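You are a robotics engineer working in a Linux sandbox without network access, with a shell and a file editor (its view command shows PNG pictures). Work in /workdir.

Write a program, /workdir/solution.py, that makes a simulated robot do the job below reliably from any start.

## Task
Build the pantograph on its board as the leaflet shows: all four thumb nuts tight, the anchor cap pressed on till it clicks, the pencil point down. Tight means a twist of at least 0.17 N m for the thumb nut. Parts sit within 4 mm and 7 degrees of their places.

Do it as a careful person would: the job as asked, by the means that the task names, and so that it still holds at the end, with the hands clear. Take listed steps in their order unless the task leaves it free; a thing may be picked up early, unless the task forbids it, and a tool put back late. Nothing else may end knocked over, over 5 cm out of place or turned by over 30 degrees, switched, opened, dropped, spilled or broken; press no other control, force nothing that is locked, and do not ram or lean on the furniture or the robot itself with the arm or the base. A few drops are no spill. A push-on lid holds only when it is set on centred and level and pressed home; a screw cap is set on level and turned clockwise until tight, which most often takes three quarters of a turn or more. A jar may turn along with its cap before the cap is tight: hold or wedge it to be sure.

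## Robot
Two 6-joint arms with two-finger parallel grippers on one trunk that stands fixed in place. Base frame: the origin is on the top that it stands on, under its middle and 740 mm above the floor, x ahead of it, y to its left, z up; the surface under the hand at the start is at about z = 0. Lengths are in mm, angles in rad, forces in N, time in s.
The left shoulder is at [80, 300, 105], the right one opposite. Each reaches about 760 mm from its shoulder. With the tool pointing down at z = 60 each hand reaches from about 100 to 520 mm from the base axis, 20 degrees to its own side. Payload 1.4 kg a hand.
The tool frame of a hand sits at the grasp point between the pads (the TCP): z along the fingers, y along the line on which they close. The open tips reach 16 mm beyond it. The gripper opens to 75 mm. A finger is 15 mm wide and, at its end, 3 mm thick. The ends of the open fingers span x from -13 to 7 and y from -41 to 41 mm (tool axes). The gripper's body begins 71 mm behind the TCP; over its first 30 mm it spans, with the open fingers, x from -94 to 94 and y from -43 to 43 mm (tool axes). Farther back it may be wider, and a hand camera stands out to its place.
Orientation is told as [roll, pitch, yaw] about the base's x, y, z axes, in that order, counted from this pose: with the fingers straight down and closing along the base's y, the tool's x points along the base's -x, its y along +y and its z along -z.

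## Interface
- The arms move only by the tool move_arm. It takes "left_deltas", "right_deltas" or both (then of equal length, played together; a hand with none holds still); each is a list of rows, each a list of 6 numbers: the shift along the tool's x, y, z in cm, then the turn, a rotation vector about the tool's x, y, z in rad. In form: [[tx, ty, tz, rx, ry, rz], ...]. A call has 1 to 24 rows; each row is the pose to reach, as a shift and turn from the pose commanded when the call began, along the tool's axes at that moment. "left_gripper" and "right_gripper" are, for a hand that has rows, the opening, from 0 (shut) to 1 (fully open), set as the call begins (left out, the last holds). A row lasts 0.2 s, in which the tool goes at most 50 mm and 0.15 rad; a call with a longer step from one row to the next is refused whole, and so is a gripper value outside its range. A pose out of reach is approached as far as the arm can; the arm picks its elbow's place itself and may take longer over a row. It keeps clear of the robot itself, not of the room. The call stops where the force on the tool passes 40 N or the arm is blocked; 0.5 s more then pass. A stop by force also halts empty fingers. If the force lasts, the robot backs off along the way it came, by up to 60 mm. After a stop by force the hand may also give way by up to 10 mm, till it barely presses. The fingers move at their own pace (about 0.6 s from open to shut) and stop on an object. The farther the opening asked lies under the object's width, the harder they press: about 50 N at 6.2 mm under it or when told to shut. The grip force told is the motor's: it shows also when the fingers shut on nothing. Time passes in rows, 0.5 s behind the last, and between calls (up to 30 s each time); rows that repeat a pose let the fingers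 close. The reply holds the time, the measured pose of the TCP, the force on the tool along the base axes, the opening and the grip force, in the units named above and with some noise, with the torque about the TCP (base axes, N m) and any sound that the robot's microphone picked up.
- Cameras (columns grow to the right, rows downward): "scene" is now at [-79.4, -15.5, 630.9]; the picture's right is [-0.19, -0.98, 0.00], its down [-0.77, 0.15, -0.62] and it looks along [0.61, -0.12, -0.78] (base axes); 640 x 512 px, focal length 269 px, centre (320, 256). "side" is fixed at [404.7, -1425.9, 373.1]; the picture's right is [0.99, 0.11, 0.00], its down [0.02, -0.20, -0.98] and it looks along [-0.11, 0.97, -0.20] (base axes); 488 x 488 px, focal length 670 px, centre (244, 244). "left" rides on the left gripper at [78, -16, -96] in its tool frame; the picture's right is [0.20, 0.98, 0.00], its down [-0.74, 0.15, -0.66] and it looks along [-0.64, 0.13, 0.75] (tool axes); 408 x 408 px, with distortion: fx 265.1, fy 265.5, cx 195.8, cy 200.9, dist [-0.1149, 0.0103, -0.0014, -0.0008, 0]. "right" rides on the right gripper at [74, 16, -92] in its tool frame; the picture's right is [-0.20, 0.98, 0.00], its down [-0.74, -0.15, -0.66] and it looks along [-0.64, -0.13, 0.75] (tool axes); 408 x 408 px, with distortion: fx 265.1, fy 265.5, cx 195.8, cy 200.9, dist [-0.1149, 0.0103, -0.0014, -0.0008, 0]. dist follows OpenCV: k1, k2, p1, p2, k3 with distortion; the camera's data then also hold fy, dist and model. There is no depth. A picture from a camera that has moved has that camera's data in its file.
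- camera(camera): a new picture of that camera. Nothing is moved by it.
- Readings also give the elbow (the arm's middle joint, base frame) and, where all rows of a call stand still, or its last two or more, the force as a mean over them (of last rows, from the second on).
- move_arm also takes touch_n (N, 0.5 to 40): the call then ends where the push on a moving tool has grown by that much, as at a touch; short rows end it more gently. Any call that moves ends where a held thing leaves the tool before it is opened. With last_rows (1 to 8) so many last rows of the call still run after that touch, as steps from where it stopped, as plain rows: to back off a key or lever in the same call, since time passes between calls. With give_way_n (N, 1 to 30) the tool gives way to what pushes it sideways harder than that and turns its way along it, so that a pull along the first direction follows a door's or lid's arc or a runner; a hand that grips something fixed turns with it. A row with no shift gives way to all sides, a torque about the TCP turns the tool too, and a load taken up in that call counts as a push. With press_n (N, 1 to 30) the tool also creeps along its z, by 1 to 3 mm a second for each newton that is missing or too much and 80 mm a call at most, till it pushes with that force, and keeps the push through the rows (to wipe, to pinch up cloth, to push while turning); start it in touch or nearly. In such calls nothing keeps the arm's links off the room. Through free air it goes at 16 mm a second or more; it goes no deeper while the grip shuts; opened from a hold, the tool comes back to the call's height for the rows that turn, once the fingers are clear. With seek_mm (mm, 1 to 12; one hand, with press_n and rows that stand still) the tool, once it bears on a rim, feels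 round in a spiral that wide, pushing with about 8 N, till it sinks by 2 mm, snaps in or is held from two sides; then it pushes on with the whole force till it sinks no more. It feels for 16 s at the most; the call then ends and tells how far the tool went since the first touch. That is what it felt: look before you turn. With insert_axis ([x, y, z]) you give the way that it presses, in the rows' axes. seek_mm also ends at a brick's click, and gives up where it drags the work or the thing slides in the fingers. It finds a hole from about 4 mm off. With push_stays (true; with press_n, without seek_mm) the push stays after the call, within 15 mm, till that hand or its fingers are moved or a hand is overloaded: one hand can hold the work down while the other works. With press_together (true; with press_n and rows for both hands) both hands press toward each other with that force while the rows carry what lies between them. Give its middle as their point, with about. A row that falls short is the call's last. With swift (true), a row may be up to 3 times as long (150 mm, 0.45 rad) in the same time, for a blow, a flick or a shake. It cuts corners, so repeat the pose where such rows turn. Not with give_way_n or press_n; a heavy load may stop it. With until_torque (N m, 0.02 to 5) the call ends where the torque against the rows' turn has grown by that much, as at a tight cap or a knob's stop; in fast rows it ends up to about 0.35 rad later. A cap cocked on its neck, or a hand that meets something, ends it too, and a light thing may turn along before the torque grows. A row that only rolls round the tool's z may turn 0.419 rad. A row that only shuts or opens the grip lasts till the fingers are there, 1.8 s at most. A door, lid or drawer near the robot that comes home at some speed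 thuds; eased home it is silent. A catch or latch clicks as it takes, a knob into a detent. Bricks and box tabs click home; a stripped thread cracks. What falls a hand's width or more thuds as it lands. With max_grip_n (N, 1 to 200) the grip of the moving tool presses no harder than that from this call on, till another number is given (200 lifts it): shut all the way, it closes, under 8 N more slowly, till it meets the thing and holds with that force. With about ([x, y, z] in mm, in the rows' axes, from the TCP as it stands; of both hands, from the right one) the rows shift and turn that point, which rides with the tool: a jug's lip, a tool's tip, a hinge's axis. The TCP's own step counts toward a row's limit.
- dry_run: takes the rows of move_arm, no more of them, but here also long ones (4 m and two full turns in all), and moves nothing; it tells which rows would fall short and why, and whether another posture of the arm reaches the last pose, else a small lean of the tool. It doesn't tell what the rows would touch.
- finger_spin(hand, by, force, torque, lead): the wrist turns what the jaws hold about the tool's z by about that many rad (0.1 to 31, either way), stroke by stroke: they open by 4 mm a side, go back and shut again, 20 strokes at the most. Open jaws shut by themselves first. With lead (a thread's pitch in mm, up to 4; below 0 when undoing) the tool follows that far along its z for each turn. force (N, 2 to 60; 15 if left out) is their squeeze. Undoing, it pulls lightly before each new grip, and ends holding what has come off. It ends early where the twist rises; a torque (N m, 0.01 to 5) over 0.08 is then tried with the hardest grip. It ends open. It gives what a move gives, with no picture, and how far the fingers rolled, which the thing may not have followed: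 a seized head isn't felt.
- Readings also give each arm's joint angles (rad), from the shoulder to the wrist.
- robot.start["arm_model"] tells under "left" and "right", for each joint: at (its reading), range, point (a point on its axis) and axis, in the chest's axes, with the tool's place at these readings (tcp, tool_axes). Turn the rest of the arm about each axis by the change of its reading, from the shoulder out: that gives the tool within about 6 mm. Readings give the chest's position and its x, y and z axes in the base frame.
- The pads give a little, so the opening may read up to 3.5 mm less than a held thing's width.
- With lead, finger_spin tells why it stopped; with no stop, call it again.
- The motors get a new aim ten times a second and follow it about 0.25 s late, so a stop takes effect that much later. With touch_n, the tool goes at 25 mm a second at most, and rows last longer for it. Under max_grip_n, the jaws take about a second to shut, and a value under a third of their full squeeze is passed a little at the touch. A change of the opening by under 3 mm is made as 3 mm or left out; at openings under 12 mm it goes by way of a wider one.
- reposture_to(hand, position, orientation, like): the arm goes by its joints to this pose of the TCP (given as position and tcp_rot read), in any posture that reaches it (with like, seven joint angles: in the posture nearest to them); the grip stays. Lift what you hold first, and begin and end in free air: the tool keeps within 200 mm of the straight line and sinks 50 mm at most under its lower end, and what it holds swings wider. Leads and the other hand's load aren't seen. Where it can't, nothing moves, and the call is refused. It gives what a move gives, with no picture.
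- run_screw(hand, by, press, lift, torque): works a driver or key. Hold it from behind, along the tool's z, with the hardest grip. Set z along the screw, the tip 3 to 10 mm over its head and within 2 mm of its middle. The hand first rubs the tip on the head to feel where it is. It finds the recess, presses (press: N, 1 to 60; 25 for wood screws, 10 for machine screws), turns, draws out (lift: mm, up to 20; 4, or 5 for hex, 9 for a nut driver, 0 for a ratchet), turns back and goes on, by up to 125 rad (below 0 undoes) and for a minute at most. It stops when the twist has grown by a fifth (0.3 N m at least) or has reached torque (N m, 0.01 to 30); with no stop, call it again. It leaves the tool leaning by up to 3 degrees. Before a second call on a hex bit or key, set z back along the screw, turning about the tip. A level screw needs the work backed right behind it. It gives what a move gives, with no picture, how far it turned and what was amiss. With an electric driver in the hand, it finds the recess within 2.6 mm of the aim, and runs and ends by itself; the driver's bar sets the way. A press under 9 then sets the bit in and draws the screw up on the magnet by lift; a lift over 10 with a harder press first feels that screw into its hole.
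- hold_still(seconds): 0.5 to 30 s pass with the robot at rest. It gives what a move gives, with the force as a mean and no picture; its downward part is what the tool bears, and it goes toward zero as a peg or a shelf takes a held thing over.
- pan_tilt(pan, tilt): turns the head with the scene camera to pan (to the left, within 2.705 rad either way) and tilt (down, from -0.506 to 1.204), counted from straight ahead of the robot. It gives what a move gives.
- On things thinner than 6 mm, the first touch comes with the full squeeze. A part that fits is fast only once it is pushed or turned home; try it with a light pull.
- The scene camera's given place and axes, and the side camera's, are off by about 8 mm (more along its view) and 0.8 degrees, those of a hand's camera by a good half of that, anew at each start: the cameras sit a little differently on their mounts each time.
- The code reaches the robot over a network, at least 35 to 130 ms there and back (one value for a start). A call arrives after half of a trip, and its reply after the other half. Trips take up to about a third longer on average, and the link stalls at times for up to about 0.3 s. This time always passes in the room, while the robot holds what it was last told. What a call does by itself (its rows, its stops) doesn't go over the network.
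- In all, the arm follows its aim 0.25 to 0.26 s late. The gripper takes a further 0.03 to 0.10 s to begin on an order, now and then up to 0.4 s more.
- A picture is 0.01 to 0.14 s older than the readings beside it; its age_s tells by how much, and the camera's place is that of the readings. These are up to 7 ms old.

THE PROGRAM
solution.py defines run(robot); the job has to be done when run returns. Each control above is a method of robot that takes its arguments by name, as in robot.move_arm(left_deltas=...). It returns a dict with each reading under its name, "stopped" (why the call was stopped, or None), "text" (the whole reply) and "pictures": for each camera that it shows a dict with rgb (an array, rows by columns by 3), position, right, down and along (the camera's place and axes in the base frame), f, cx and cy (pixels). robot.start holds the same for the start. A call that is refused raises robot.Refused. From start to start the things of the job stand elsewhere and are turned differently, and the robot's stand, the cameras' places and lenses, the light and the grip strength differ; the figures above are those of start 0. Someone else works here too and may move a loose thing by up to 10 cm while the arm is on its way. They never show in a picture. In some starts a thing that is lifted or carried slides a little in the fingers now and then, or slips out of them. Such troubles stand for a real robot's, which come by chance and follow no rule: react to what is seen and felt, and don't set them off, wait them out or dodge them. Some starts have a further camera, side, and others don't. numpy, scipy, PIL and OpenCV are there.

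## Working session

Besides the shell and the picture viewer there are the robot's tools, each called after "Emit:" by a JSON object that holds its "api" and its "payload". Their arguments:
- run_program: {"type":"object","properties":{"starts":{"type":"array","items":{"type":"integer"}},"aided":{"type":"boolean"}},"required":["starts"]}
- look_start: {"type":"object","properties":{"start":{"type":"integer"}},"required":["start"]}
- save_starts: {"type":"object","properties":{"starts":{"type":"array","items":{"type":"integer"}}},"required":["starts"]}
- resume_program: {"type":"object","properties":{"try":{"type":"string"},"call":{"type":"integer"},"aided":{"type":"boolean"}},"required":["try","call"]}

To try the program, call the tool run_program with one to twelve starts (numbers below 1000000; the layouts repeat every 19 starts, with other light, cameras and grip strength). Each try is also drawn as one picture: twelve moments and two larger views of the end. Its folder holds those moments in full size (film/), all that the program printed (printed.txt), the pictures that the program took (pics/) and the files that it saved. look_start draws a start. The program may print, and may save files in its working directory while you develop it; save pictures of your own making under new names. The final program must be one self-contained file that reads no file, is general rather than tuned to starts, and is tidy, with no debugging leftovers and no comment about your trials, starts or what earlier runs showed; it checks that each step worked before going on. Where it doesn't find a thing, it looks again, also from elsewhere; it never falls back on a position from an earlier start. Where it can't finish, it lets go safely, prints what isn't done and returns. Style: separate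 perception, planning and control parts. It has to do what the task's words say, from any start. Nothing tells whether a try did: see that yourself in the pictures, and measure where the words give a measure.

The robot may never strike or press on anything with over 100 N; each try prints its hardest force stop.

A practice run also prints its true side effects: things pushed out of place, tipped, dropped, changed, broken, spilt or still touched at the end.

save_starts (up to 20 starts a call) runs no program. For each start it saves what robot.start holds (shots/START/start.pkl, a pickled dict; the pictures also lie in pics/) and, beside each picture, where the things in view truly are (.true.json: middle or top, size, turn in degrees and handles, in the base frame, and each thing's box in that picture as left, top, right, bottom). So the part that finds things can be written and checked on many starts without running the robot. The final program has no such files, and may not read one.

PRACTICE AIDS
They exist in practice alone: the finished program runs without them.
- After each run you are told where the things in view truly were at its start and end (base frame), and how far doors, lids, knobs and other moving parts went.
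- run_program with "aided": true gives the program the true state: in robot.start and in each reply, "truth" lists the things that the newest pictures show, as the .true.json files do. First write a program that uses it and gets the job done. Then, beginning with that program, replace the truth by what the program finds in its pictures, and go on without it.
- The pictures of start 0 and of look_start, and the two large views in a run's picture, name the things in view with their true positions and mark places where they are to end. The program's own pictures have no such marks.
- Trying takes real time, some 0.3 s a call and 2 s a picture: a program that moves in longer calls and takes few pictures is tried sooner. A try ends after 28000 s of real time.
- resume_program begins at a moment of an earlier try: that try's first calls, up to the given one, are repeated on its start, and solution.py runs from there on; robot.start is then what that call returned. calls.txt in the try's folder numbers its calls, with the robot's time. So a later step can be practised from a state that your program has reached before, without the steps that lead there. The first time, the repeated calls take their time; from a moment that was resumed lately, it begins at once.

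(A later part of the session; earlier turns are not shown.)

```bash
cd /workdir; cat src/d_tracking.py; 
```

```text
# ======================================================================================================
# Perception: fitting a body's outline to a picture
# ======================================================================================================

class View:
    """A picture, with the body of the camera that took it."""

    def __init__(self, world, camera, picture):
        self.world, self.camera = world, camera
        self.info = {key: value for key, value in picture.items() if key != 'rgb'}  # DEV
        self.image = cv2.GaussianBlur(picture['rgb'].astype(np.float32), (0, 0), 0.5) + 10
        self.tones = np.log(self.image) @ TONE_OF_RGB.T.astype(np.float32)
        self.size = np.array(self.image.shape[1::-1])
        self.focal = np.array([picture['f'], picture.get('fy', picture['f'])])
        self.centre = np.array([picture['cx'], picture['cy']])
        self.distortion = np.array(picture.get('dist', np.zeros(5)), float)
        self.slopes = {}
        self.mask_fingers()

    def mask_fingers(self):
        self.hidden = self.cover([body for body in self.world.bodies if body.name in ('finger', 'palm')
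                                  and body.parent is self.camera.parent], 3)

    def project(self, points):
        x, y = np.moveaxis(points[..., :2] / np.maximum(points[..., 2:], 1.0), -1, 0)
        k1, k2, p1, p2, _ = self.distortion
        square = np.minimum(x * x + y * y, 3.0)
        scale = 1 + k1 * square + k2 * square ** 2
        return np.stack([x * scale + 2 * p1 * x * y + p2 * (square + 2 * x * x),
                         y * scale + 2 * p2 * x * y + p1 * (square + 2 * y * y)], -1) * self.focal + self.centre

    def rays(self, pixels):
        flat = cv2.undistortPoints(((pixels - self.centre) / self.focal).reshape(-1, 1, 2), np.eye(3), self.distortion)
        return unit(np.c_[flat[:, 0], np.ones(len(flat))])

    def pose_of(self, body):
        return inverse(self.world.pose(self.camera)) @ self.world.pose(body)

    def placed(self, but=None):
        """The bodies that are known, each with its pose from the camera."""
        return [(body, self.pose_of(body)) for body in self.world.bodies if body.known and body.solids and body is not but]

    def inside(self, pixels, margin=2):
        return ((pixels >= margin) & (pixels <= self.size - 1 - margin)).all(-1)

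    def index(self, pixels):
        """The rows and columns of pixels."""
        return tuple(np.moveaxis(pixels.round().astype(int).clip(0, self.size - 1), -1, 0)[::-1])

    def shows(self, pixels):
        return self.inside(pixels) & ~self.hidden[self.index(pixels)]

    def silhouette(self, placed, margin):
        """The pixels that these (solid, pose) pairs take up."""
        mask = np.zeros(self.image.shape[:2], np.uint8)
        for solid, pose in placed:
            points = carry(pose, np.vstack([solid.vertices, solid.edges[:, 0]]))
            if (points[:, 2] > 10).sum() > 2:
                pixels = self.project(points[points[:, 2] > 10]).clip(-3000, 3000)
                cv2.fillConvexPoly(mask, cv2.convexHull((pixels * 8).round().astype(np.int32)), 1, shift=3)
        return cv2.dilate(mask, cv2.getStructuringElement(cv2.MORPH_ELLIPSE, (2 * margin + 1,) * 2)) > 0

    def cover(self, bodies, margin, materials=range(len(MATERIALS))):
        return self.silhouette([(solid, pose) for body in bodies for pose in [self.pose_of(body)] for solid in body.solids
                                if solid.material in materials], margin)

    def cast(self, rays, placed):
        """For each ray the distance, the solid and the material that it meets first among (body, pose) pairs."""
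        camera = self.world.pose(self.camera)
        depth = camera[2, 3] / np.maximum(-rays @ camera[2, :3], 1e-4)
        hit, material = np.zeros(len(rays), np.int64), np.zeros(len(rays), int)
        for body, pose in placed:
            eye, local = place_of(inverse(pose)), rays @ pose[:3, :3]
            for solid in body.solids:
                offset = solid.middle - eye
                near = np.flatnonzero(offset @ offset - np.maximum(local @ offset, 0) ** 2 < solid.radius ** 2)
                if len(near):
                    rate = local[near] @ solid.planes[:, :3].T
                    reach = -(solid.planes[:, :3] @ eye + solid.planes[:, 3]) / np.where(rate == 0, 1e-12, rate)
                    enter, leave = np.where(rate < 0, reach, 0).max(1), np.where(rate >= 0, reach, np.inf).min(1)
                    first = (enter < leave) & (enter < depth[near])
                    near = near[first]
                    depth[near], hit[near], material[near] = enter[first], id(solid), solid.material
        return depth, hit, material

    def slope(self, scale):
        """The step in tone across each pixel, along the columns and the rows, at this scale."""
        if scale not in self.slopes:
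            soft = cv2.GaussianBlur(self.tones, (0, 0), scale)
            gain = 2.5 * np.hypot(scale, 1.0) / 8
            self.slopes[scale] = np.concatenate([cv2.Sobel(soft, -1, 1, 0), cv2.Sobel(soft, -1, 0, 1)], -1) * gain
        return self.slopes[scale]


class Outline:
    """The points of a body's silhouette that a view should show, each with the change of tone across it.
    With whole, what rides on the body counts as a part of it."""

    def __init__(self, view, body, pose, whole=False):
        self.view, self.own = view, body.name == 'finger'
        eye = place_of(inverse(pose))
        members = [(body, np.eye(4))] + [(other, other.pose) for other in view.world.bodies if whole and other.parent is body]
        solids, frames = zip(*[(solid, frame) for member, frame in members for solid in member.solids if solid.weight])
        edges = np.vstack([solid.edges @ frame[:3, :3].T + np.outer([1, 0, 0, 0], place_of(frame))
                           for solid, frame in zip(solids, frames)])
        owner = np.repeat(np.arange(len(solids)), [len(solid.edges) for solid in solids])
        facing = np.einsum('nfk,nk->nf', edges[:, 2:], eye - edges[:, 0]) > 0
        spots = carry(pose, edges[:, 0])
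        keep = (facing[:, 0] != facing[:, 1]) & (spots[:, 2] > 25) & view.inside(view.project(spots), -25)
        edges, owner = edges[keep], owner[keep]
        self.points, self.tangents, self.outward = edges[:, 0], edges[:, 1], edges[:, 2] + edges[:, 3]
        self.weights, self.contrast = np.zeros(0), np.zeros((0, 3))
        if not len(edges):
            return
        pixels, normals = self.trace(pose)
        placed = [(other, pose @ inverse(view.pose_of(body)) @ view.pose_of(other) if other is body or other.rides_on(body)
                   else view.pose_of(other)) for other in view.world.bodies if other.known and other.solids]
        probes = pixels + np.array([-0.6, 0.6, 3.0, -2.2])[:, None, None] * normals
        depth, hit, material = (part.reshape(4, -1) for part in view.cast(view.rays(probes), placed))
        distance = np.linalg.norm(self.points - eye, axis=1)
        flat = np.array([solid.flat for solid in solids])[owner]
        step = TONE_TABLE[material[0]] - TONE_TABLE[material[1]]
        if self.own:
            step[:] = TONES['gripper']
        strength = (step ** 2) @ TONE_TRUST
        contrast = (step * TONE_TRUST) / np.maximum(strength, 0.02)[:, None]
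        stray = np.maximum(*[np.abs(((TONE_TABLE[material[far]] - TONE_TABLE[material[near]]) * contrast).sum(1))
                             for near, far in ((1, 2), (0, 3))])
        keep = ((hit[0] == np.array([id(solid) for solid in solids])[owner]) & (material[0] != material[1])
                & (depth[1] > distance * 0.985) & (stray < 0.45) & (strength > 0.02))
        resting = ~flat & (depth[1] < distance + 1.5)
        weights = np.array([solid.weight for solid in solids])[owner] * np.where(resting | (stray > 0), 0.3, 1.0)
        self.points, self.tangents, self.outward = self.points[keep], self.tangents[keep], self.outward[keep]
        self.weights, self.contrast = weights[keep], contrast[keep]
        self.dev = [solids[k] for k in owner[keep]], resting[keep]  # DEV

    def trace(self, pose):
        """Where the points fall in the picture, and the outward normals there."""
        project = self.view.project
        pixels = project(carry(pose, self.points))
        normals = unit(project(carry(pose, self.points + 0.1 * self.tangents)) - pixels)[:, ::-1] * [1, -1]
        out = project(carry(pose, self.points + 0.1 * self.outward)) - pixels
        return pixels, normals * np.where((normals * out).sum(1) < 0, -1, 1)[:, None]

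    def motion(self, pose):
        """How a twist of the body moves the points in the picture (n x 2 x 6)."""
        project = self.view.project
        pixels = project(carry(pose, self.points))
        along = np.stack([project(carry(pose, self.points + 0.1 * axis)) - pixels for axis in (X, Y, Z)], -1) / 0.1
        return np.concatenate([along, np.cross(self.points[:, None], along)], -1)

    def visible(self, pixels):
        return self.view.inside(pixels) if self.own else self.view.shows(pixels)

    def search(self, pose, covariance, random):
        """The pose within the covariance at which the outline meets the picture's edges best, by sampling."""
        subset = random.permutation(len(self.points))[:90]
        values, vectors = np.linalg.eigh(covariance)
        root = vectors * np.sqrt(np.maximum(values, 0))
        pixels, normals = (part[subset] for part in self.trace(pose))
        motion = self.motion(pose)[subset] @ root
        wanted = -(normals[:, :, None] * self.contrast[subset, None]).reshape(-1, 6).astype(np.float32)
        reach = np.sqrt(np.mean(np.sum(motion ** 2, (1, 2))))
        if reach < 1.5:
            return pose
        rates, axes = np.linalg.eigh(np.einsum('nij,nik->jk', motion, motion) / len(subset))
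        draws = np.vstack([np.zeros(6), random.normal(size=(int(np.clip(reach * 120, 300, 3000)), 6))])
        for scale in [scale for scale in (4, 2) if reach > 2.5 * scale] + [1, 1]:
            moved = pixels + np.einsum('nij,kj->kni', motion, draws)
            response = np.einsum('kni,ni->kn', self.view.slope(scale)[self.view.index(moved)], wanted).clip(-0.3, 0.8)
            score = np.where(self.visible(moved), response, 0.15) @ self.weights[subset] / self.weights[subset].sum()
            best = draws[np.argsort(0.008 * (draws ** 2).sum(1) - score)[:15]]
            jitter = axes * np.minimum(0.5, 0.8 * scale / np.sqrt(np.maximum(rates, 1e-9)))
            draws = np.vstack([best, np.repeat(best, 50, 0) + random.normal(size=(750, 6)) @ jitter.T])
        return pose @ pose_of(root @ best[0])

    def measure(self, pose, reach):
        """For each point whether it is in view, whether an edge lies within reach, and how far outward."""
        pixels, normals = self.trace(pose)
        steps = np.arange(-reach - 2, reach + 2.01, 0.5)
        lines = pixels[:, None] + steps[:, None] * normals[:, None]
        seen = self.visible(pixels[:, None] + np.array([-2, 0, 2])[:, None] * normals[:, None]).all(1)
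        profile = np.mean([cv2.remap(self.view.image, (lines + side * normals[:, None, ::-1] * [1, -1]).astype(np.float32),
                                     None, cv2.INTER_LINEAR, borderMode=cv2.BORDER_REPLICATE) for side in (-0.8, 0, 0.8)], 0)
        channels = self.contrast @ TONE_OF_RGB
        inner, outer, steps = profile[:, :-6], profile[:, 6:], steps[3:-3]
        response = np.einsum('nsk,nk->ns', np.log(inner / outer), channels)
        peak = np.argmax(np.minimum(response, 1.5) * (1 - 0.35 * (steps / reach) ** 2) + 0.05 * response, 1)
        index = np.arange(len(peak))
        level = (inner + outer)[index, peak]
        linear = np.einsum('nsk,nk->ns', (profile[:, 1:-5] - profile[:, 5:-1]) / level[:, None], channels)
        close = np.abs(np.arange(len(steps)) - peak[:, None]) <= 2
        top = np.argmax(np.where(close, linear, -np.inf), 1).clip(1, len(steps) - 2)
        before, at, after = (linear[index, top + k] for k in (-1, 0, 1))
        offset = steps[top] + 0.25 * np.clip((before - after) / np.minimum(before - 2 * at + after, -1e-6), -2, 2)
        return seen, seen & (response[index, peak] > 0.22) & (at >= np.maximum(before, after)), offset, normals

    def fit(self, pose, prior, covariance, reaches):
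        """Draws the outline onto the edges; gives the Fit."""
        stiffness = np.zeros((7, 7))
        stiffness[:6, :6] = np.linalg.inv(covariance + spread(*[1e-2] * 3, *[1e-4] * 3))
        stiffness[6, 6] = 1 / 0.25 ** 2
        for reach in reaches:
            seen, found, offset, normals = self.measure(pose, reach)
            rows = np.c_[np.einsum('ni,nij->nj', normals, self.motion(pose)), np.ones(len(offset))]
            weights = self.weights * found / max(1.0, (self.weights * found).sum() / 40)
            pull, step = np.r_[twist_of(inverse(pose) @ prior), 0], np.zeros(7)
            for scale in (reach / 2, reach / 3, reach / 4, reach / 4):
                trust = weights / (1 + ((offset - rows @ step) / scale) ** 2) / (0.15 * reach + 0.1) ** 2
                normal, slope = rows.T @ (rows * trust[:, None]), rows.T @ (trust * offset)
                step = np.linalg.solve(normal + stiffness, slope + stiffness @ pull)
            pose = pose @ pose_of(step[:6])
        good = found & (np.abs(offset - rows @ step) < 0.9)
        share = normal[:6, 6] / (normal[6, 6] + stiffness[6, 6])
        information = normal[:6, :6] - np.outer(share, normal[6, :6])
        rest = slope[:6] - share * slope[6] - information @ step[:6]
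        free = np.linalg.solve(information + spread(*[0.5] * 3, *[20] * 3), rest)
        return Fit(pose, pose @ pose_of(free), information, self.weights @ good, self.weights @ seen)


class Fit:
    """pose heeds the prior, seen only the picture. support and expected are weighted counts of outline points."""

    def __init__(self, pose, seen=None, information=None, support=0.0, expected=0.0):
        self.pose, self.seen, self.information, self.support, self.expected = pose, seen, information, support, expected
        self.quality = support / (expected + 1)
        self.good = support > 8 and self.quality > 0.55


RANDOM = np.random.default_rng(0)


def track(view, body, pose, covariance, whole=False):
    """Fits the body to the picture from a pose in the camera's frame and that pose's covariance."""
    outline = Outline(view, body, pose, whole)
    if len(outline.points) < 6:
        return Fit(pose)
    fit = outline.fit(outline.search(pose, covariance, RANDOM), pose, covariance, (4, 3))
    outline = Outline(view, body, fit.pose, whole)
    return outline.fit(fit.pose, pose, covariance, (3, 2, 2)) if len(outline.points) >= 6 else Fit(pose)
```

```bash
cd /workdir; cat src/e_finding.py
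```

```text
# ======================================================================================================
# Perception: the height of things, and finding them by their colours
# ======================================================================================================

class Terrain:
    """The height of all that stands on the table, but for some bodies, on a grid."""
    CORNER, CELL, SHAPE = np.array([-300.0, -900.0]), 1.5, np.array([760, 1200])
    REACHES = (1.5, 4.5, 9.0, 18.0)
    DEPTHS = {'pine pocket': 5.0, 'walnut pocket': BOARD_TOP - POCKET_FLOOR}

    def __init__(self, world, spared=()):
        self.heights = np.zeros(self.SHAPE, np.float32)
        for body in world.bodies:
            if body.known and body not in spared and not any(body.rides_on(arm) for arm in world.arms.values()):
                for solid in body.solids:
                    self.add(solid, world.pose(body))
        sizes = [2 * round(reach / self.CELL) + 1 for reach in self.REACHES]
        self.widened = [cv2.dilate(self.heights, cv2.getStructuringElement(cv2.MORPH_ELLIPSE, (size, size))).ravel()
                        for size in sizes]

    def add(self, solid, pose):
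        depth = self.DEPTHS.get(MATERIALS[solid.material])
        corners = (carry(pose, solid.vertices)[:, :2] - self.CORNER) / self.CELL
        low, high = np.clip([corners.min(0), corners.max(0) + 2], 0, self.SHAPE).astype(int)
        if (solid.flat and not depth) or (high <= low).any():
            return
        inside = np.zeros(high - low, np.uint8)
        cv2.fillConvexPoly(inside, cv2.convexHull(((corners - low)[:, ::-1] * 8).round().astype(np.int32)), 1, shift=3)
        cells = np.argwhere(inside) + low
        planes = solid.planes @ inverse(pose)
        planes = planes[planes[:, 2] > 0.1]
        tops = (-((cells * self.CELL + self.CORNER) @ planes[:, :2].T + planes[:, 3]) / planes[:, 2]).min(1)
        self.heights[tuple(cells.T)] = tops - depth if depth else np.maximum(self.heights[tuple(cells.T)], tops)

    def cells(self, points):
        rows, columns = (((points[..., k] - self.CORNER[k]) / self.CELL + 0.5).astype(np.int32).clip(0, self.SHAPE[k] - 1)
                         for k in (0, 1))
        return rows * int(self.SHAPE[1]) + columns

    def under(self, points):
        return self.heights.ravel()[self.cells(points)]

    def gap(self, poses, points, enough):
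        """For each pose, about how near these points that ride with it come to anything, up to enough."""
        gaps = []
        for batch in np.array_split(poses.astype(np.float32), len(poses) // 200 + 1):
            placed = (batch[:, :3, :3] @ points.T.astype(np.float32) + batch[:, :3, 3:]).transpose(0, 2, 1)
            cells = self.cells(placed)
            gaps.append(np.min([np.maximum((placed[..., 2] - widened[cells]).min(1), inner)
                                for inner, widened in zip((-np.inf,) + self.REACHES, self.widened) if inner < enough], 0))
        return np.minimum(np.concatenate(gaps), enough)


# The tones that the materials have from above, against the table, and how much they vary. Sheen makes them
# lighter and paler at once.
COLOURS = {'table': ((-0.1, 0, 0), (0.3, 0.035, 0.045)), 'paper': ((0.4, 0, 0), (0.2, 0.035, 0.045)),
           'walnut': ((-0.55, 0.275, 0.23), (0.22, 0.04, 0.055)), 'pine': ((-0.1, 0.125, 0.22), (0.32, 0.028, 0.05)),
           'beech': ((-0.25, 0.215, 0.29), (0.3, 0.034, 0.045)), 'brass': ((-0.65, 0.27, 0.78), (0.4, 0.09, 0.2)),
           'black': ((-1.35, 0.08, 0.09), (0.33, 0.09, 0.13)), 'red': ((-0.9, 0.78, 0.15), (0.37, 0.18, 0.15)),
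           'blue': ((-0.6, -0.45, -0.35), (0.4, 0.18, 0.13))}
WHITENING = np.linalg.cholesky(np.linalg.inv([[1, -0.35, -0.3], [-0.35, 1, 0.65], [-0.3, 0.65, 1]]))
LOOK_ALIKES = {'red': ['ring'], 'black': ['walnut pocket', 'gripper']}


class Colours:
    """Tells for each pixel of a view how much it looks like each material, from -0.5 to 1."""

    def __init__(self, view):
        self.view, world = view, view.world
        self.blocked = view.hidden | view.cover([body for body in world.bodies if body.known and body.name in
                                                 ('stand', 'leaflet')], 2) | self.arms()
        tones = view.tones - self.grey()
        self.distances = {name: np.square((tones - mean) / sigma @ WHITENING).sum(-1) / 2 + np.log(sigma).sum()
                          for name, (mean, sigma) in COLOURS.items()}

    def arms(self):
        view, mask = self.view, np.zeros(self.view.image.shape[:2], np.uint8)
        for hand, arm in view.world.arms.items():
            if not view.camera.rides_on(arm):
                balls = [(*place_of(pose), radius) for pose, radius in zip(links(hand, arm.joints), (45, 42, 55, 50, 50))]
                balls += [(*carry(arm.tool(), (0, 0, -95)), 105), (*carry(arm.tool(), (0, 0, 0)), 48)]
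                for ball in np.vstack([np.linspace(a, b, 10) for a, b in zip(balls, balls[1:])]):
                    point = carry(inverse(view.world.pose(view.camera)), ball[:3])
                    if point[2] > max(ball[3], 0.4 * np.linalg.norm(point)):
                        radius = view.focal[0] * ball[3] * np.linalg.norm(point) ** 0.5 / point[2] ** 1.5
                        cv2.circle(mask, view.project(point).round().astype(int).tolist(), int(radius), 1, -1)
        return mask > 0

    def grey(self):
        """The tone that the table has in this picture, judged from the surfaces that are known."""
        view = self.view
        pixels = np.argwhere(~self.blocked[::8, ::8]) * 8
        rays = view.rays(pixels[:, ::-1].astype(float))
        depth, _, material = view.cast(rays, view.placed())
        x, y, _ = carry(view.world.pose(view.camera), rays * depth[:, None]).T
        far = 450 if all(body.known for body in view.world.bodies if 'board' in body.name) else 165
        names = np.array(MATERIALS)[material]
        sure = np.isin(names, ('walnut', 'pine')) | ((names == 'table') & (x > 0) & (x < far) & (np.abs(y) < 420))
        if sure.sum() < 20:
            names[:], sure[:] = 'table', True
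        return np.median(view.tones[tuple(pixels[sure].T)] - [COLOURS[name][0] for name in names[sure]], 0)

    def evidence(self, *names):
        own, other = (np.min([distance for name, distance in self.distances.items() if (name in names) == wanted], 0)
                      for wanted in (True, False))
        return np.where(self.blocked, 0, np.clip((other - own) / 1.5, -0.5, 1)).astype(np.float32)

    def unexplained(self, part):
        """The evidence for each of a part's colours, less what other known things account for."""
        others, found = [body for body in self.view.world.bodies if body.known and body is not part], {}
        for colour in part.kind.colours:
            alike = [MATERIALS.index(name) for name in [colour] + LOOK_ALIKES.get(colour, [])]
            evidence = self.evidence(colour)
            found[colour] = np.where(self.view.cover(others, 2, alike), np.minimum(evidence, -0.1), evidence)
        return found


def likeness(view, evidence, part, pose):
    """How well the part, in a pose from the camera, covers its colours in the view and nothing else: 1 at best, and
    not a number where the view cannot tell."""
    reach = 2 * int(6 * view.focal[0] / max(np.linalg.norm(place_of(pose)), 100)) + 1
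    whole, scores = view.silhouette([(solid, pose) for solid in part.solids], 0), []
    if whole.sum() < 8:
        return np.nan
    rays = view.rays(np.argwhere(whole)[:, ::-1].astype(float))
    depth, _, material = view.cast(rays, [(part, pose)])
    free = view.cast(rays, view.placed(but=part))[0] > depth - 3
    for colour, image in evidence.items():
        own, mask = material == MATERIALS.index(colour), np.zeros(whole.shape, np.uint8)
        mask[whole] = own
        values = image[whole][own & free]
        if np.count_nonzero(values) > max(8, 0.3 * own.sum()):
            close = image[cv2.dilate(mask, np.ones((reach, reach))) > 0]
            scores.append(values.sum() / max(np.maximum(close, 0).sum(), np.abs(values).sum()))
    return np.mean(scores) if scores else np.nan


def end_patches(part):
    """Spots on a bar near its two ends, and spots beyond them."""
    half = part.solids[0].vertices[:, 0].max()
    return np.array([ring(5, BAR_THICKNESS, 8, (side * (half + beyond), 0)) for beyond in (-35, 30) for side in (-1, 1)])


def ends_seen(view, evidence, part, pose):
    """Tells bars apart by their length: for each end patch, 1 if the view agrees, -1 if not, 0 if it cannot tell."""
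    if not part.kind.is_bar:
        return np.ones(4)
    pixels = view.project(carry(pose, end_patches(part)))
    wood = np.max(list(evidence.values()), 0)[view.index(pixels)] * view.inside(pixels)
    there, absent = wood.mean(1) > 0.4, wood.mean(1) < np.array([-0.25, -0.25, 0, 0])
    return np.where((wood != 0).all(1), (1 * there - absent) * [1, 1, -1, -1], 0)


def plausibility(view, evidence, part, pose):
    """The likeness, less for a bar whose ends are not seen, and none for one of the wrong length."""
    ends = ends_seen(view, evidence, part, pose)
    return likeness(view, evidence, part, pose) * (0.6 + 0.1 * ends.sum()) * (ends.min() >= 0)


def face_seen(view, nut, pose):
    """Tells a nut's faces apart: the flat one is evenly lit, the one with the collar is not. From -1 to 1 as the view
    disagrees or agrees with the pose; 0 if it cannot tell."""
    facing = unit(place_of(inverse(pose)) - nut.kind.middle)[2]
    points = np.vstack([ring(radius, NUT_HEIGHT if facing > 0 else NUT_COLLAR - 1.5) for radius in range(5, 10)])
    spots, others = carry(pose, points), view.placed(but=nut)
    pixels = view.project(spots)
    free = view.shows(pixels) & (view.cast(unit(spots), others)[0] > np.linalg.norm(spots, axis=1) - 1)
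    if abs(facing) < 0.5 or free.mean() < 0.95:
        return 0.0
    soft = cv2.GaussianBlur(view.tones[..., 0], (0, 0), 0.8)
    lightness = cv2.remap(soft, pixels[None].astype(np.float32), None, cv2.INTER_LINEAR)[0]
    smooth = np.c_[points[:, :2], np.ones(len(points)), np.hypot(*points[:, :2].T)]
    unevenness = np.std(lightness - smooth @ np.linalg.lstsq(smooth, lightness, rcond=None)[0])
    return -np.sign(facing) * np.clip(np.log(unevenness / 0.05 + 1e-3), -1, 1)


def sightings(view, evidence, footprint, height, yaws, cell, count):
    """Lays the evidence flat at a height and gives the best (score, pose) matches of a convex footprint in it."""
    grid = np.stack([*np.meshgrid(np.arange(-40, 660, cell), np.arange(-620, 700, cell), indexing='ij')], -1)
    points = carry(inverse(view.world.pose(view.camera)) @ shift(0, 0, height), np.pad(grid, ((0, 0), (0, 0), (0, 1))))
    pixels = np.where(points[..., 2:] > 0.3 * np.linalg.norm(points, axis=-1, keepdims=True), view.project(points), -9)
    flat = cv2.remap(evidence, pixels.astype(np.float32), None, cv2.INTER_LINEAR)
    rim = int(np.ceil(9 / cell))
    half = int(np.linalg.norm(footprint[:, :2], axis=1).max() / cell) + rim + 3
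    scores = []
    for yaw in yaws:
        shape = np.zeros((2 * half + 1,) * 2, np.uint8)
        corners = (carry(turn(Z * yaw), footprint)[:, 1::-1] / cell + half) * 8
        cv2.fillConvexPoly(shape, cv2.convexHull(corners.round().astype(np.int32)), 1, shift=3)
        inner, outer = (cv2.dilate(shape, cv2.getStructuringElement(cv2.MORPH_ELLIPSE, (2 * k + 1,) * 2)) for k in (1, 1 + rim))
        inside, around = (cv2.filter2D(image, -1, mask / mask.sum(), borderType=cv2.BORDER_CONSTANT)
                          for image, mask in ((flat, shape), (np.maximum(flat, 0), outer - inner)))
        scores.append(inside - 0.8 * around)
    reachable = np.min([apart(grid, arm_base(hand)) for hand in HANDS], 0) < 560
    score, which, found = np.where(reachable, np.max(scores, 0), -1), np.argmax(scores, 0), []
    for _ in range(count):
        best = np.unravel_index(score.argmax(), score.shape)
        pose = shift(*grid[best], height) @ turn(Z * yaws[which[best]])
        found.append((score[best], pose))
        score[(np.abs((grid - grid[best]) @ pose[:2, :2]) < np.maximum(0.8 * np.ptp(footprint[:, :2], axis=0), 20)).all(-1)] = -1
    return found


def part_sightings(view, evidence, part, count):
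    """The (score, pose) pairs of where a view shows something like the part; each lies on the ray to its middle."""
    kind = part.kind
    footprint = carry(kind.lying(turn(Y * kind.rests[0] * DEG)), kind.solids[0].vertices)
    long = np.ptp(footprint[:, 0]) > 40
    found = sightings(view, np.max(list(evidence.values()), 0), footprint * [1, 0.9, 1] if long else footprint * 0.8,
                      25, np.arange(0, 180, 4 if long else 180) * DEG, 2.5, count)
    return [(score, pose) for score, pose in found if score > (0.12 if long else 0.2)]


def attitudes(kind, yaw):
    """The ways that a part may lie, the usual ones first, each with whether that is a flat and steady one."""
    if kind.is_bar:
        return [(turn(Z * (yaw + half)), steady) for steady in (True, False) for half in (0, np.pi)[:3 - kind.turns]]
    if 0 not in kind.rests:
        return [(turn(Z * (yaw + half)) @ turn(Y * 90 * DEG), steady) for steady in (True, False) for half in (0, np.pi)]
    ways = [(turn(Y * tilt * DEG) @ turn(Z * yaw * DEG), True) for tilt in kind.rests if tilt != 90
            for yaw in ((0, 20, 40) if kind.turns else (0,))]
    leaning = [(90, 12, True), (25, 6, False), (52, 8, False), (120, 8, False)]
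    return ways + [(turn(Z * 2 * np.pi * k / count) @ turn(Y * tilt * DEG), steady)
                   for tilt, count, steady in leaning for k in range(count)]


def resting_poses(terrain, kind, eye, sighting, attitude):
    """The poses with this attitude, borne by the terrain, whose middle lies on the ray from the eye to a sighting."""
    lying, ray = kind.lying(attitude), place_of(sighting) - eye
    around = terrain.under(place_of(sighting) + np.vstack([ring(radius, 0) for radius in range(0, 49, 8)]))
    for level in np.unique(around[around < 60].round()):
        x, y, _ = eye + ray * (level + carry(lying, kind.middle)[2] - eye[2]) / ray[2]
        pose = shift(x, y, level) @ lying
        skin = carry(pose, kind.skin)
        heights = terrain.under(skin) - level
        borne, blocked = np.mean(np.abs(heights[skin[:, 2] < level + 1.5]) < 1.5), np.mean(heights > 1.5)
        if (borne > 0.04 and blocked < 0.03) if kind.is_bar else (borne > 0.3 and blocked < 0.45):
            yield pose


def sliding(pose, distance, angle, lift=0.02, tilt=1e-4, point=(0, 0, 0)):
    """The covariance, in a body's own axes, of its moving about on a level top."""
    axes = adjoint(shift(*point) @ inverse(pose) @ shift(*place_of(pose)))
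    return axes @ spread(distance, distance, lift, tilt, tilt, angle) @ axes.T


class Guess:
    """A way that a part may lie, with its pose counted from a nearby body, and how well views bear it out."""

    def __init__(self, world, part, near, pose, steady):
        self.part, self.near, self.steady, self.scores, self.ends = part, near, steady, [], np.zeros(4)
        self.first = self.pose = inverse(world.pose(near)) @ pose
        self.covariance = self.doubt(pose)

    def doubt(self, pose):
        kind = self.part.kind
        return sliding(pose, *((5, 0.05) if kind.is_bar else (3, 0.25)),
                       *((0.4, 0.005) if self.steady else (4, 0.1) if kind.is_bar else (2, 0.2)), kind.middle)

    @property
    def score(self):
        standing = self.part.kind.is_pivot and tilt_of(self.first) < 0.1
        lifted = abs(carry(self.pose, self.part.kind.middle)[2] - carry(self.first, self.part.kind.middle)[2])
        return (np.mean(self.scores) + self.steady * (0.06 - 0.02 * np.clip(lifted - 1.5, 0, 5)) + 0.06 * standing
                - 0.5 * (self.ends.min() < 0))

    def test(self, view, evidence):
        """Fits the guess to one more view and scores its outline and its colours; False if it is not in view."""
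        frame, covariance = view.pose_of(self.near), self.covariance + spread(*[0.6] * 3, *[0.005] * 3)
        fit = track(view, self.part, frame @ self.pose, covariance)
        if fit.information is None:
            return False
        self.pose = inverse(frame) @ fit.pose
        self.covariance = np.linalg.inv(np.linalg.inv(covariance) + 0.5 * fit.information)
        self.ends += ends_seen(view, evidence, self.part, fit.pose)
        self.scores.append(0.5 * (fit.quality + np.nan_to_num(likeness(view, evidence, self.part, fit.pose), nan=0.4)))
        if self.part.name == 'thumb nut':
            self.scores[-1] += 0.15 * min(face_seen(view, self.part, fit.pose), 0)
        self.dev = getattr(self, 'dev', []) + [(round(fit.quality, 2), round(float(2 * self.scores[-1] - fit.quality), 2))]  # DEV
        return True

    def settled(self):
        """The fitted pose; for a steady one, with the height and the tilt that it must have."""
        if not self.steady:
            return self.pose
        before, after = (carry(pose, self.part.kind.middle) for pose in (self.first, self.pose))
        return shift(*(after - before)[:2]) @ about(before, turn(Z * yaw_of(self.pose @ inverse(self.first)))) @ self.first
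```

```bash
cd /workdir; cat src/f_bench.py
```

```text
# ======================================================================================================
# Perception: keeping track of the things on the table
# ======================================================================================================

PART_NAMES = ('pencil', 'socket bar', 'plain long bar', *['short bar'] * 2, 'tracer pivot', *['black pivot'] * 3,
              *['thumb nut'] * 4, 'anchor cap')
FACING_ROBOT = np.arange(-130, -49, 4) * DEG


class Bench:
    """The robot's two hands and all that it knows of the table. seated holds the parts that are built in, and
    astray tells that a board is no longer where it is thought to be."""

    def __init__(self, robot):
        self.robot, self.world = robot, World()
        add = self.world.add
        self.hands = [Hand(robot, self.world, name) for name in HANDS]
        for hand, other in zip(self.hands, self.hands[::-1]):
            hand.other = other
        self.head = add('head', [], None, np.eye(4))
        self.head_camera = add('camera', [], self.head, np.eye(4), spread(6, 6, 11, 0.01, 0.01, 0.01))
        self.stand, self.leaflet = add('stand', stand_solids(), None, np.eye(4)), add('leaflet', leaflet_solids())
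        self.board = add('pantograph board', board_solids())
        self.rack, self.tray = add('bar board', rack_solids()), add('pivot board', tray_solids())
        self.boards = [self.board, self.rack, self.tray]
        self.parts = [add(name, KINDS[name].solids) for name in PART_NAMES]
        self.seated, self.astray, self.view = [], False, None

    def pose(self, body):
        return self.world.pose(body)

    def middle(self, part):
        return carry(self.pose(part), part.kind.middle)

    def loose(self):
        return [part for part in self.parts if part not in self.seated and all(part is not hand.held for hand in self.hands)]

    def board_near(self, place):
        return min(self.boards, key=lambda board: apart(place_of(board.pose), place))

    def forget(self, body):
        self.world.put(body, None, None, np.zeros((6, 6)))

    def unsettle(self, body, distance, angle):
        self.world.doubt(body, sliding(self.pose(body), distance, angle))

    def lay(self, part, pose, covariance):
        """Starts the estimate of a loose part, counted from the board that it lies on, if any."""
        under = [board for board in self.boards
                 if (np.abs(place_of(inverse(self.pose(board)) @ pose)) < board.solids[0].vertices.max(0))[:2].all()]
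        parent = under[0] if under else None
        self.world.put(part, parent, inverse(self.pose(parent)) @ pose, covariance)

    def gripped(self, hand, part, grip):
        """The part is now between the jaws, which have centred it and laid their faces against it."""
        world = self.world
        world.hand_over(part, hand.model)
        hand.held = part
        say('in hand', twist_of(part.pose @ grip) * [1, 1, 1, 1e3, 1e3, 1e3])  # DEV
        axes = adjoint(grip @ shift(0, 0, 8))
        world.doubt(part, axes @ spread(0.4, 2, 0.3, 0.04, 0.01, 0.04) @ axes.T)
        world.doubt(part, spread(0, 0, 0, 0, 0, 0.2 * part.kind.is_pivot))
        trust = np.diag([0, 1 / 0.2 ** 2, 0, 1 / 0.006 ** 2, 0, part.kind.is_bar / 0.006 ** 2])
        back = np.linalg.inv(axes)
        world.fuse(hand.model, part, inverse(grip), back.T @ trust @ back, np.zeros((6, 6)))

    # Measuring things that are about where they are thought to be

    def fit(self, body, extra=0.0, whole=False):
        """Fits a body to the newest view; extra is more doubt about its pose."""
        pose, matrix = self.world.between(self.view.camera, body)
        covariance = matrix @ self.world.covariance @ matrix.T + extra
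        fit = track(self.view, body, pose, covariance, whole)
        log_fit(self.view, body, pose, covariance, fit)  # DEV
        return fit

    def measure(self, body, extra=None, least=0.0):
        """Takes a good fit into the estimate. Where the body is not where it should be, tries with extra doubt."""
        fit, camera = self.fit(body), self.view.camera
        if extra is not None and fit.expected > 12 and fit.quality < 0.7:
            first, second = self.fit(body, whole=True), self.fit(body, extra, whole=True)
            if second.quality > max(first.quality + 0.2, 0.72) and second.support > first.support + 6:
                say('MOVED', body.name, twist_of(inverse(first.pose) @ second.pose) * [1, 1, 1, 1e3, 1e3, 1e3])  # DEV
                self.world.doubt(body, extra)
                self.world.fuse(camera, body, second.seen, second.information, spread(*[0.5] * 3, *[0.003] * 3))
                fit = self.fit(body)
        if fit.good and fit.quality > least:
            floor = spread(*[0.05] * 3, *[2e-4] * 3) if body in self.boards else spread(*[0.2] * 3, *[0.005] * 3)
            self.world.fuse(camera, body, fit.seen, fit.information, floor)
        return fit

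    def look(self, hand, part=None, extra=None):
        """Takes a picture with the hand's camera, measures the boards and what is built, and gives the part's fit."""
        reply = self.robot.camera(camera=hand.name)
        hand.listen(reply)
        view = self.view = View(self.world, hand.camera, reply['pictures'][hand.name])
        if hand.held is None and hand.width > 12 and hand.finger_looks < 6:
            hand.finger_looks += 1
            for finger in hand.fingers:
                self.measure(finger)
            view.mask_fingers()

        def distance(body):
            return np.linalg.norm(place_of(view.pose_of(body)))

        for board in sorted(self.boards, key=distance):
            if distance(board) < 420:
                self.follow_board(board)
        for other in self.seated:
            if other is not part and distance(other) < 240:
                self.measure(other)
        fit = part and self.measure(part, extra)
        log_look(self, hand)  # DEV
        return fit

    def follow_board(self, board):
        for distance, angle in ((6, 0.04), (20, 0.08)):
            fit = self.measure(board, sliding(self.pose(board), distance, angle))
            if fit.expected < 50 or fit.quality > 0.25:
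                return
        if not self.astray:
            self.astray = True
            raise Setback(f'the {board.name} is no longer where it was')

    # Finding things

    def survey(self, pan=0.0):
        """Takes a picture from the head, and finds in it the boards and parts that are not where they were."""
        self.robot.pan_tilt(pan=pan, tilt=1.0)
        picture = self.robot.camera(camera='scene')['pictures']['scene']
        self.head.pose = camera_pose(picture)
        self.view = View(self.world, self.head_camera, picture)
        self.find_boards()
        if all(board.known for board in self.boards):
            self.find_parts()
        log_look(self, None)  # DEV

    def find_boards(self):
        view, lost = self.view, [board for board in self.boards if not (board.known and self.measure(board).good)]
        if not lost:
            return
        colours = Colours(view)

        def matches(board, woods, top, count):
            found = sightings(view, colours.evidence(*woods), board.solids[0].vertices, top, FACING_ROBOT, 6, count)
            return [pose @ shift(0, 0, -top) for score, pose in found if score > 0.25]

        walnut, pine = matches(self.board, ['walnut'], BOARD_TOP, 1), matches(self.rack, ['pine', 'beech'], PINE_TOP, 2)
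        if self.rack.known:
            pine.sort(key=lambda pose: apart(place_of(pose), place_of(self.rack.pose)))
        else:
            beech, back = colours.evidence('beech'), inverse(self.pose(view.camera))
            pine.sort(key=lambda pose: -beech[view.silhouette([(self.rack.solids[0], back @ pose)], 0)].mean())
        for board, pose in [*zip([self.board], walnut), *zip([self.rack, self.tray], pine if len(pine) == 2 else [])]:
            if board in lost:
                self.world.put(board, None, pose, sliding(pose, 7, 0.04))
                self.measure(board)
        if self.board.known and not self.leaflet.known:
            pose = self.board.pose @ shift(25, 160, 0)
            self.world.put(self.leaflet, None, pose, spread(40, 22, 0.1, 1e-3, 1e-3, 0.06))
            fit = max((self.fit(self.leaflet) for _ in range(4)), key=lambda fit: fit.support)
            self.leaflet.pose = self.pose(view.camera) @ fit.pose if fit.quality > 0.3 else pose

    def find_parts(self, but=None):
        """Forgets the loose parts that the newest view does not show in their places, and seeks those that are lost."""
        colours, loose = Colours(self.view), [part for part in self.loose() if part is not but]
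        terrain = Terrain(self.world, loose)
        for part in loose:
            if part.known and plausibility(self.view, colours.unexplained(part), part, self.view.pose_of(part)) < 0.1:
                self.forget(part)
        for part in loose:
            if not part.known:
                self.find(part, colours.unexplained(part), terrain)

    def find(self, part, evidence, terrain):
        """Lays a part where it best fits the newest view, lying in its usual way; a place far from its board counts less."""
        def score(pose):
            return plausibility(self.view, evidence, part, inverse(self.pose(self.view.camera)) @ pose)

        poses = [pose for _, sighting in part_sightings(self.view, evidence, part, 3)
                 for pose, _ in self.ways_to_lie(terrain, part, sighting, 2 if part.name == 'socket bar' else 1)]
        ways = [(np.nan_to_num(score(pose)) * np.interp(apart(place_of(pose), self.home(part)), (350, 600), (1, 0.15)), pose)
                for pose in poses]
        ways += [(max(0.3, 3 * np.nan_to_num(score(pose), nan=1)), pose) for pose in self.in_tube(part)]
        best, pose = max(ways, key=lambda way: way[0], default=(0, None))
        say('found', part.name, '%.2f' % best, pose is not None and (place_of(pose), tilt_of(pose) / DEG))  # DEV
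        if best > 0.15:
            self.lay(part, pose, sliding(pose, 4, 0.05))

    def home(self, part):
        return place_of((self.rack if part.kind.is_bar else self.tray).pose)

    def shows(self, part):
        """Whether the newest view has the part's colours where the part should be, or cannot tell."""
        return not likeness(self.view, Colours(self.view).unexplained(part), part, self.view.pose_of(part)) < 0.2

    def in_tube(self, part):
        return [self.pose(self.tray) @ shift(*TUBE_SITE, TUBE_FLOOR)] if part.name == 'pencil' else []

    def ways_to_lie(self, terrain, part, sighting, most=None):
        eye = place_of(self.pose(self.view.camera))
        return [(pose, steady) for attitude, steady in attitudes(part.kind, yaw_of(sighting))[:most]
                for pose in resting_poses(terrain, part.kind, eye, sighting, attitude)]

    def sight(self, part, place):
        """Where the newest view shows something like the part, as near to a place as may be."""
        found = part_sightings(self.view, Colours(self.view).unexplained(part), part, 4)
        return max(found, key=lambda pair: pair[0] - apart(place_of(pair[1]), place) / 80, default=(0, None))[1]

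    def guesses(self, part, sighting):
        """The ways that the part may lie at a sighting."""
        near = self.board_near(place_of(sighting))
        ways = self.ways_to_lie(Terrain(self.world, self.loose()), part, sighting)
        ways += [(pose, False) for pose in self.in_tube(part) if apart(place_of(pose), place_of(sighting)) < 70]
        self.lay(part, sighting, sliding(sighting, 4, 0.05))
        return [Guess(self.world, part, near, pose, steady) for pose, steady in ways]

    def weed(self, guesses, count):
        """Tests guesses against the newest view and keeps the best."""
        evidence = Colours(self.view).unexplained(guesses[0].part) if guesses else None
        return sorted((guess for guess in guesses if guess.test(self.view, evidence)), key=lambda guess: -guess.score)[:count]

    def adopt(self, guess):
        """Takes a guess for the truth; another part that was thought to be there is not."""
        part, pose = guess.part, self.pose(guess.near) @ guess.settled()
        self.lay(part, pose, guess.doubt(pose))
        self.measure(part, least=0.7)
        for other in self.loose():
            if other is not part and other.known and apart(self.middle(other), self.middle(part)) < 17:
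                self.forget(other)
```

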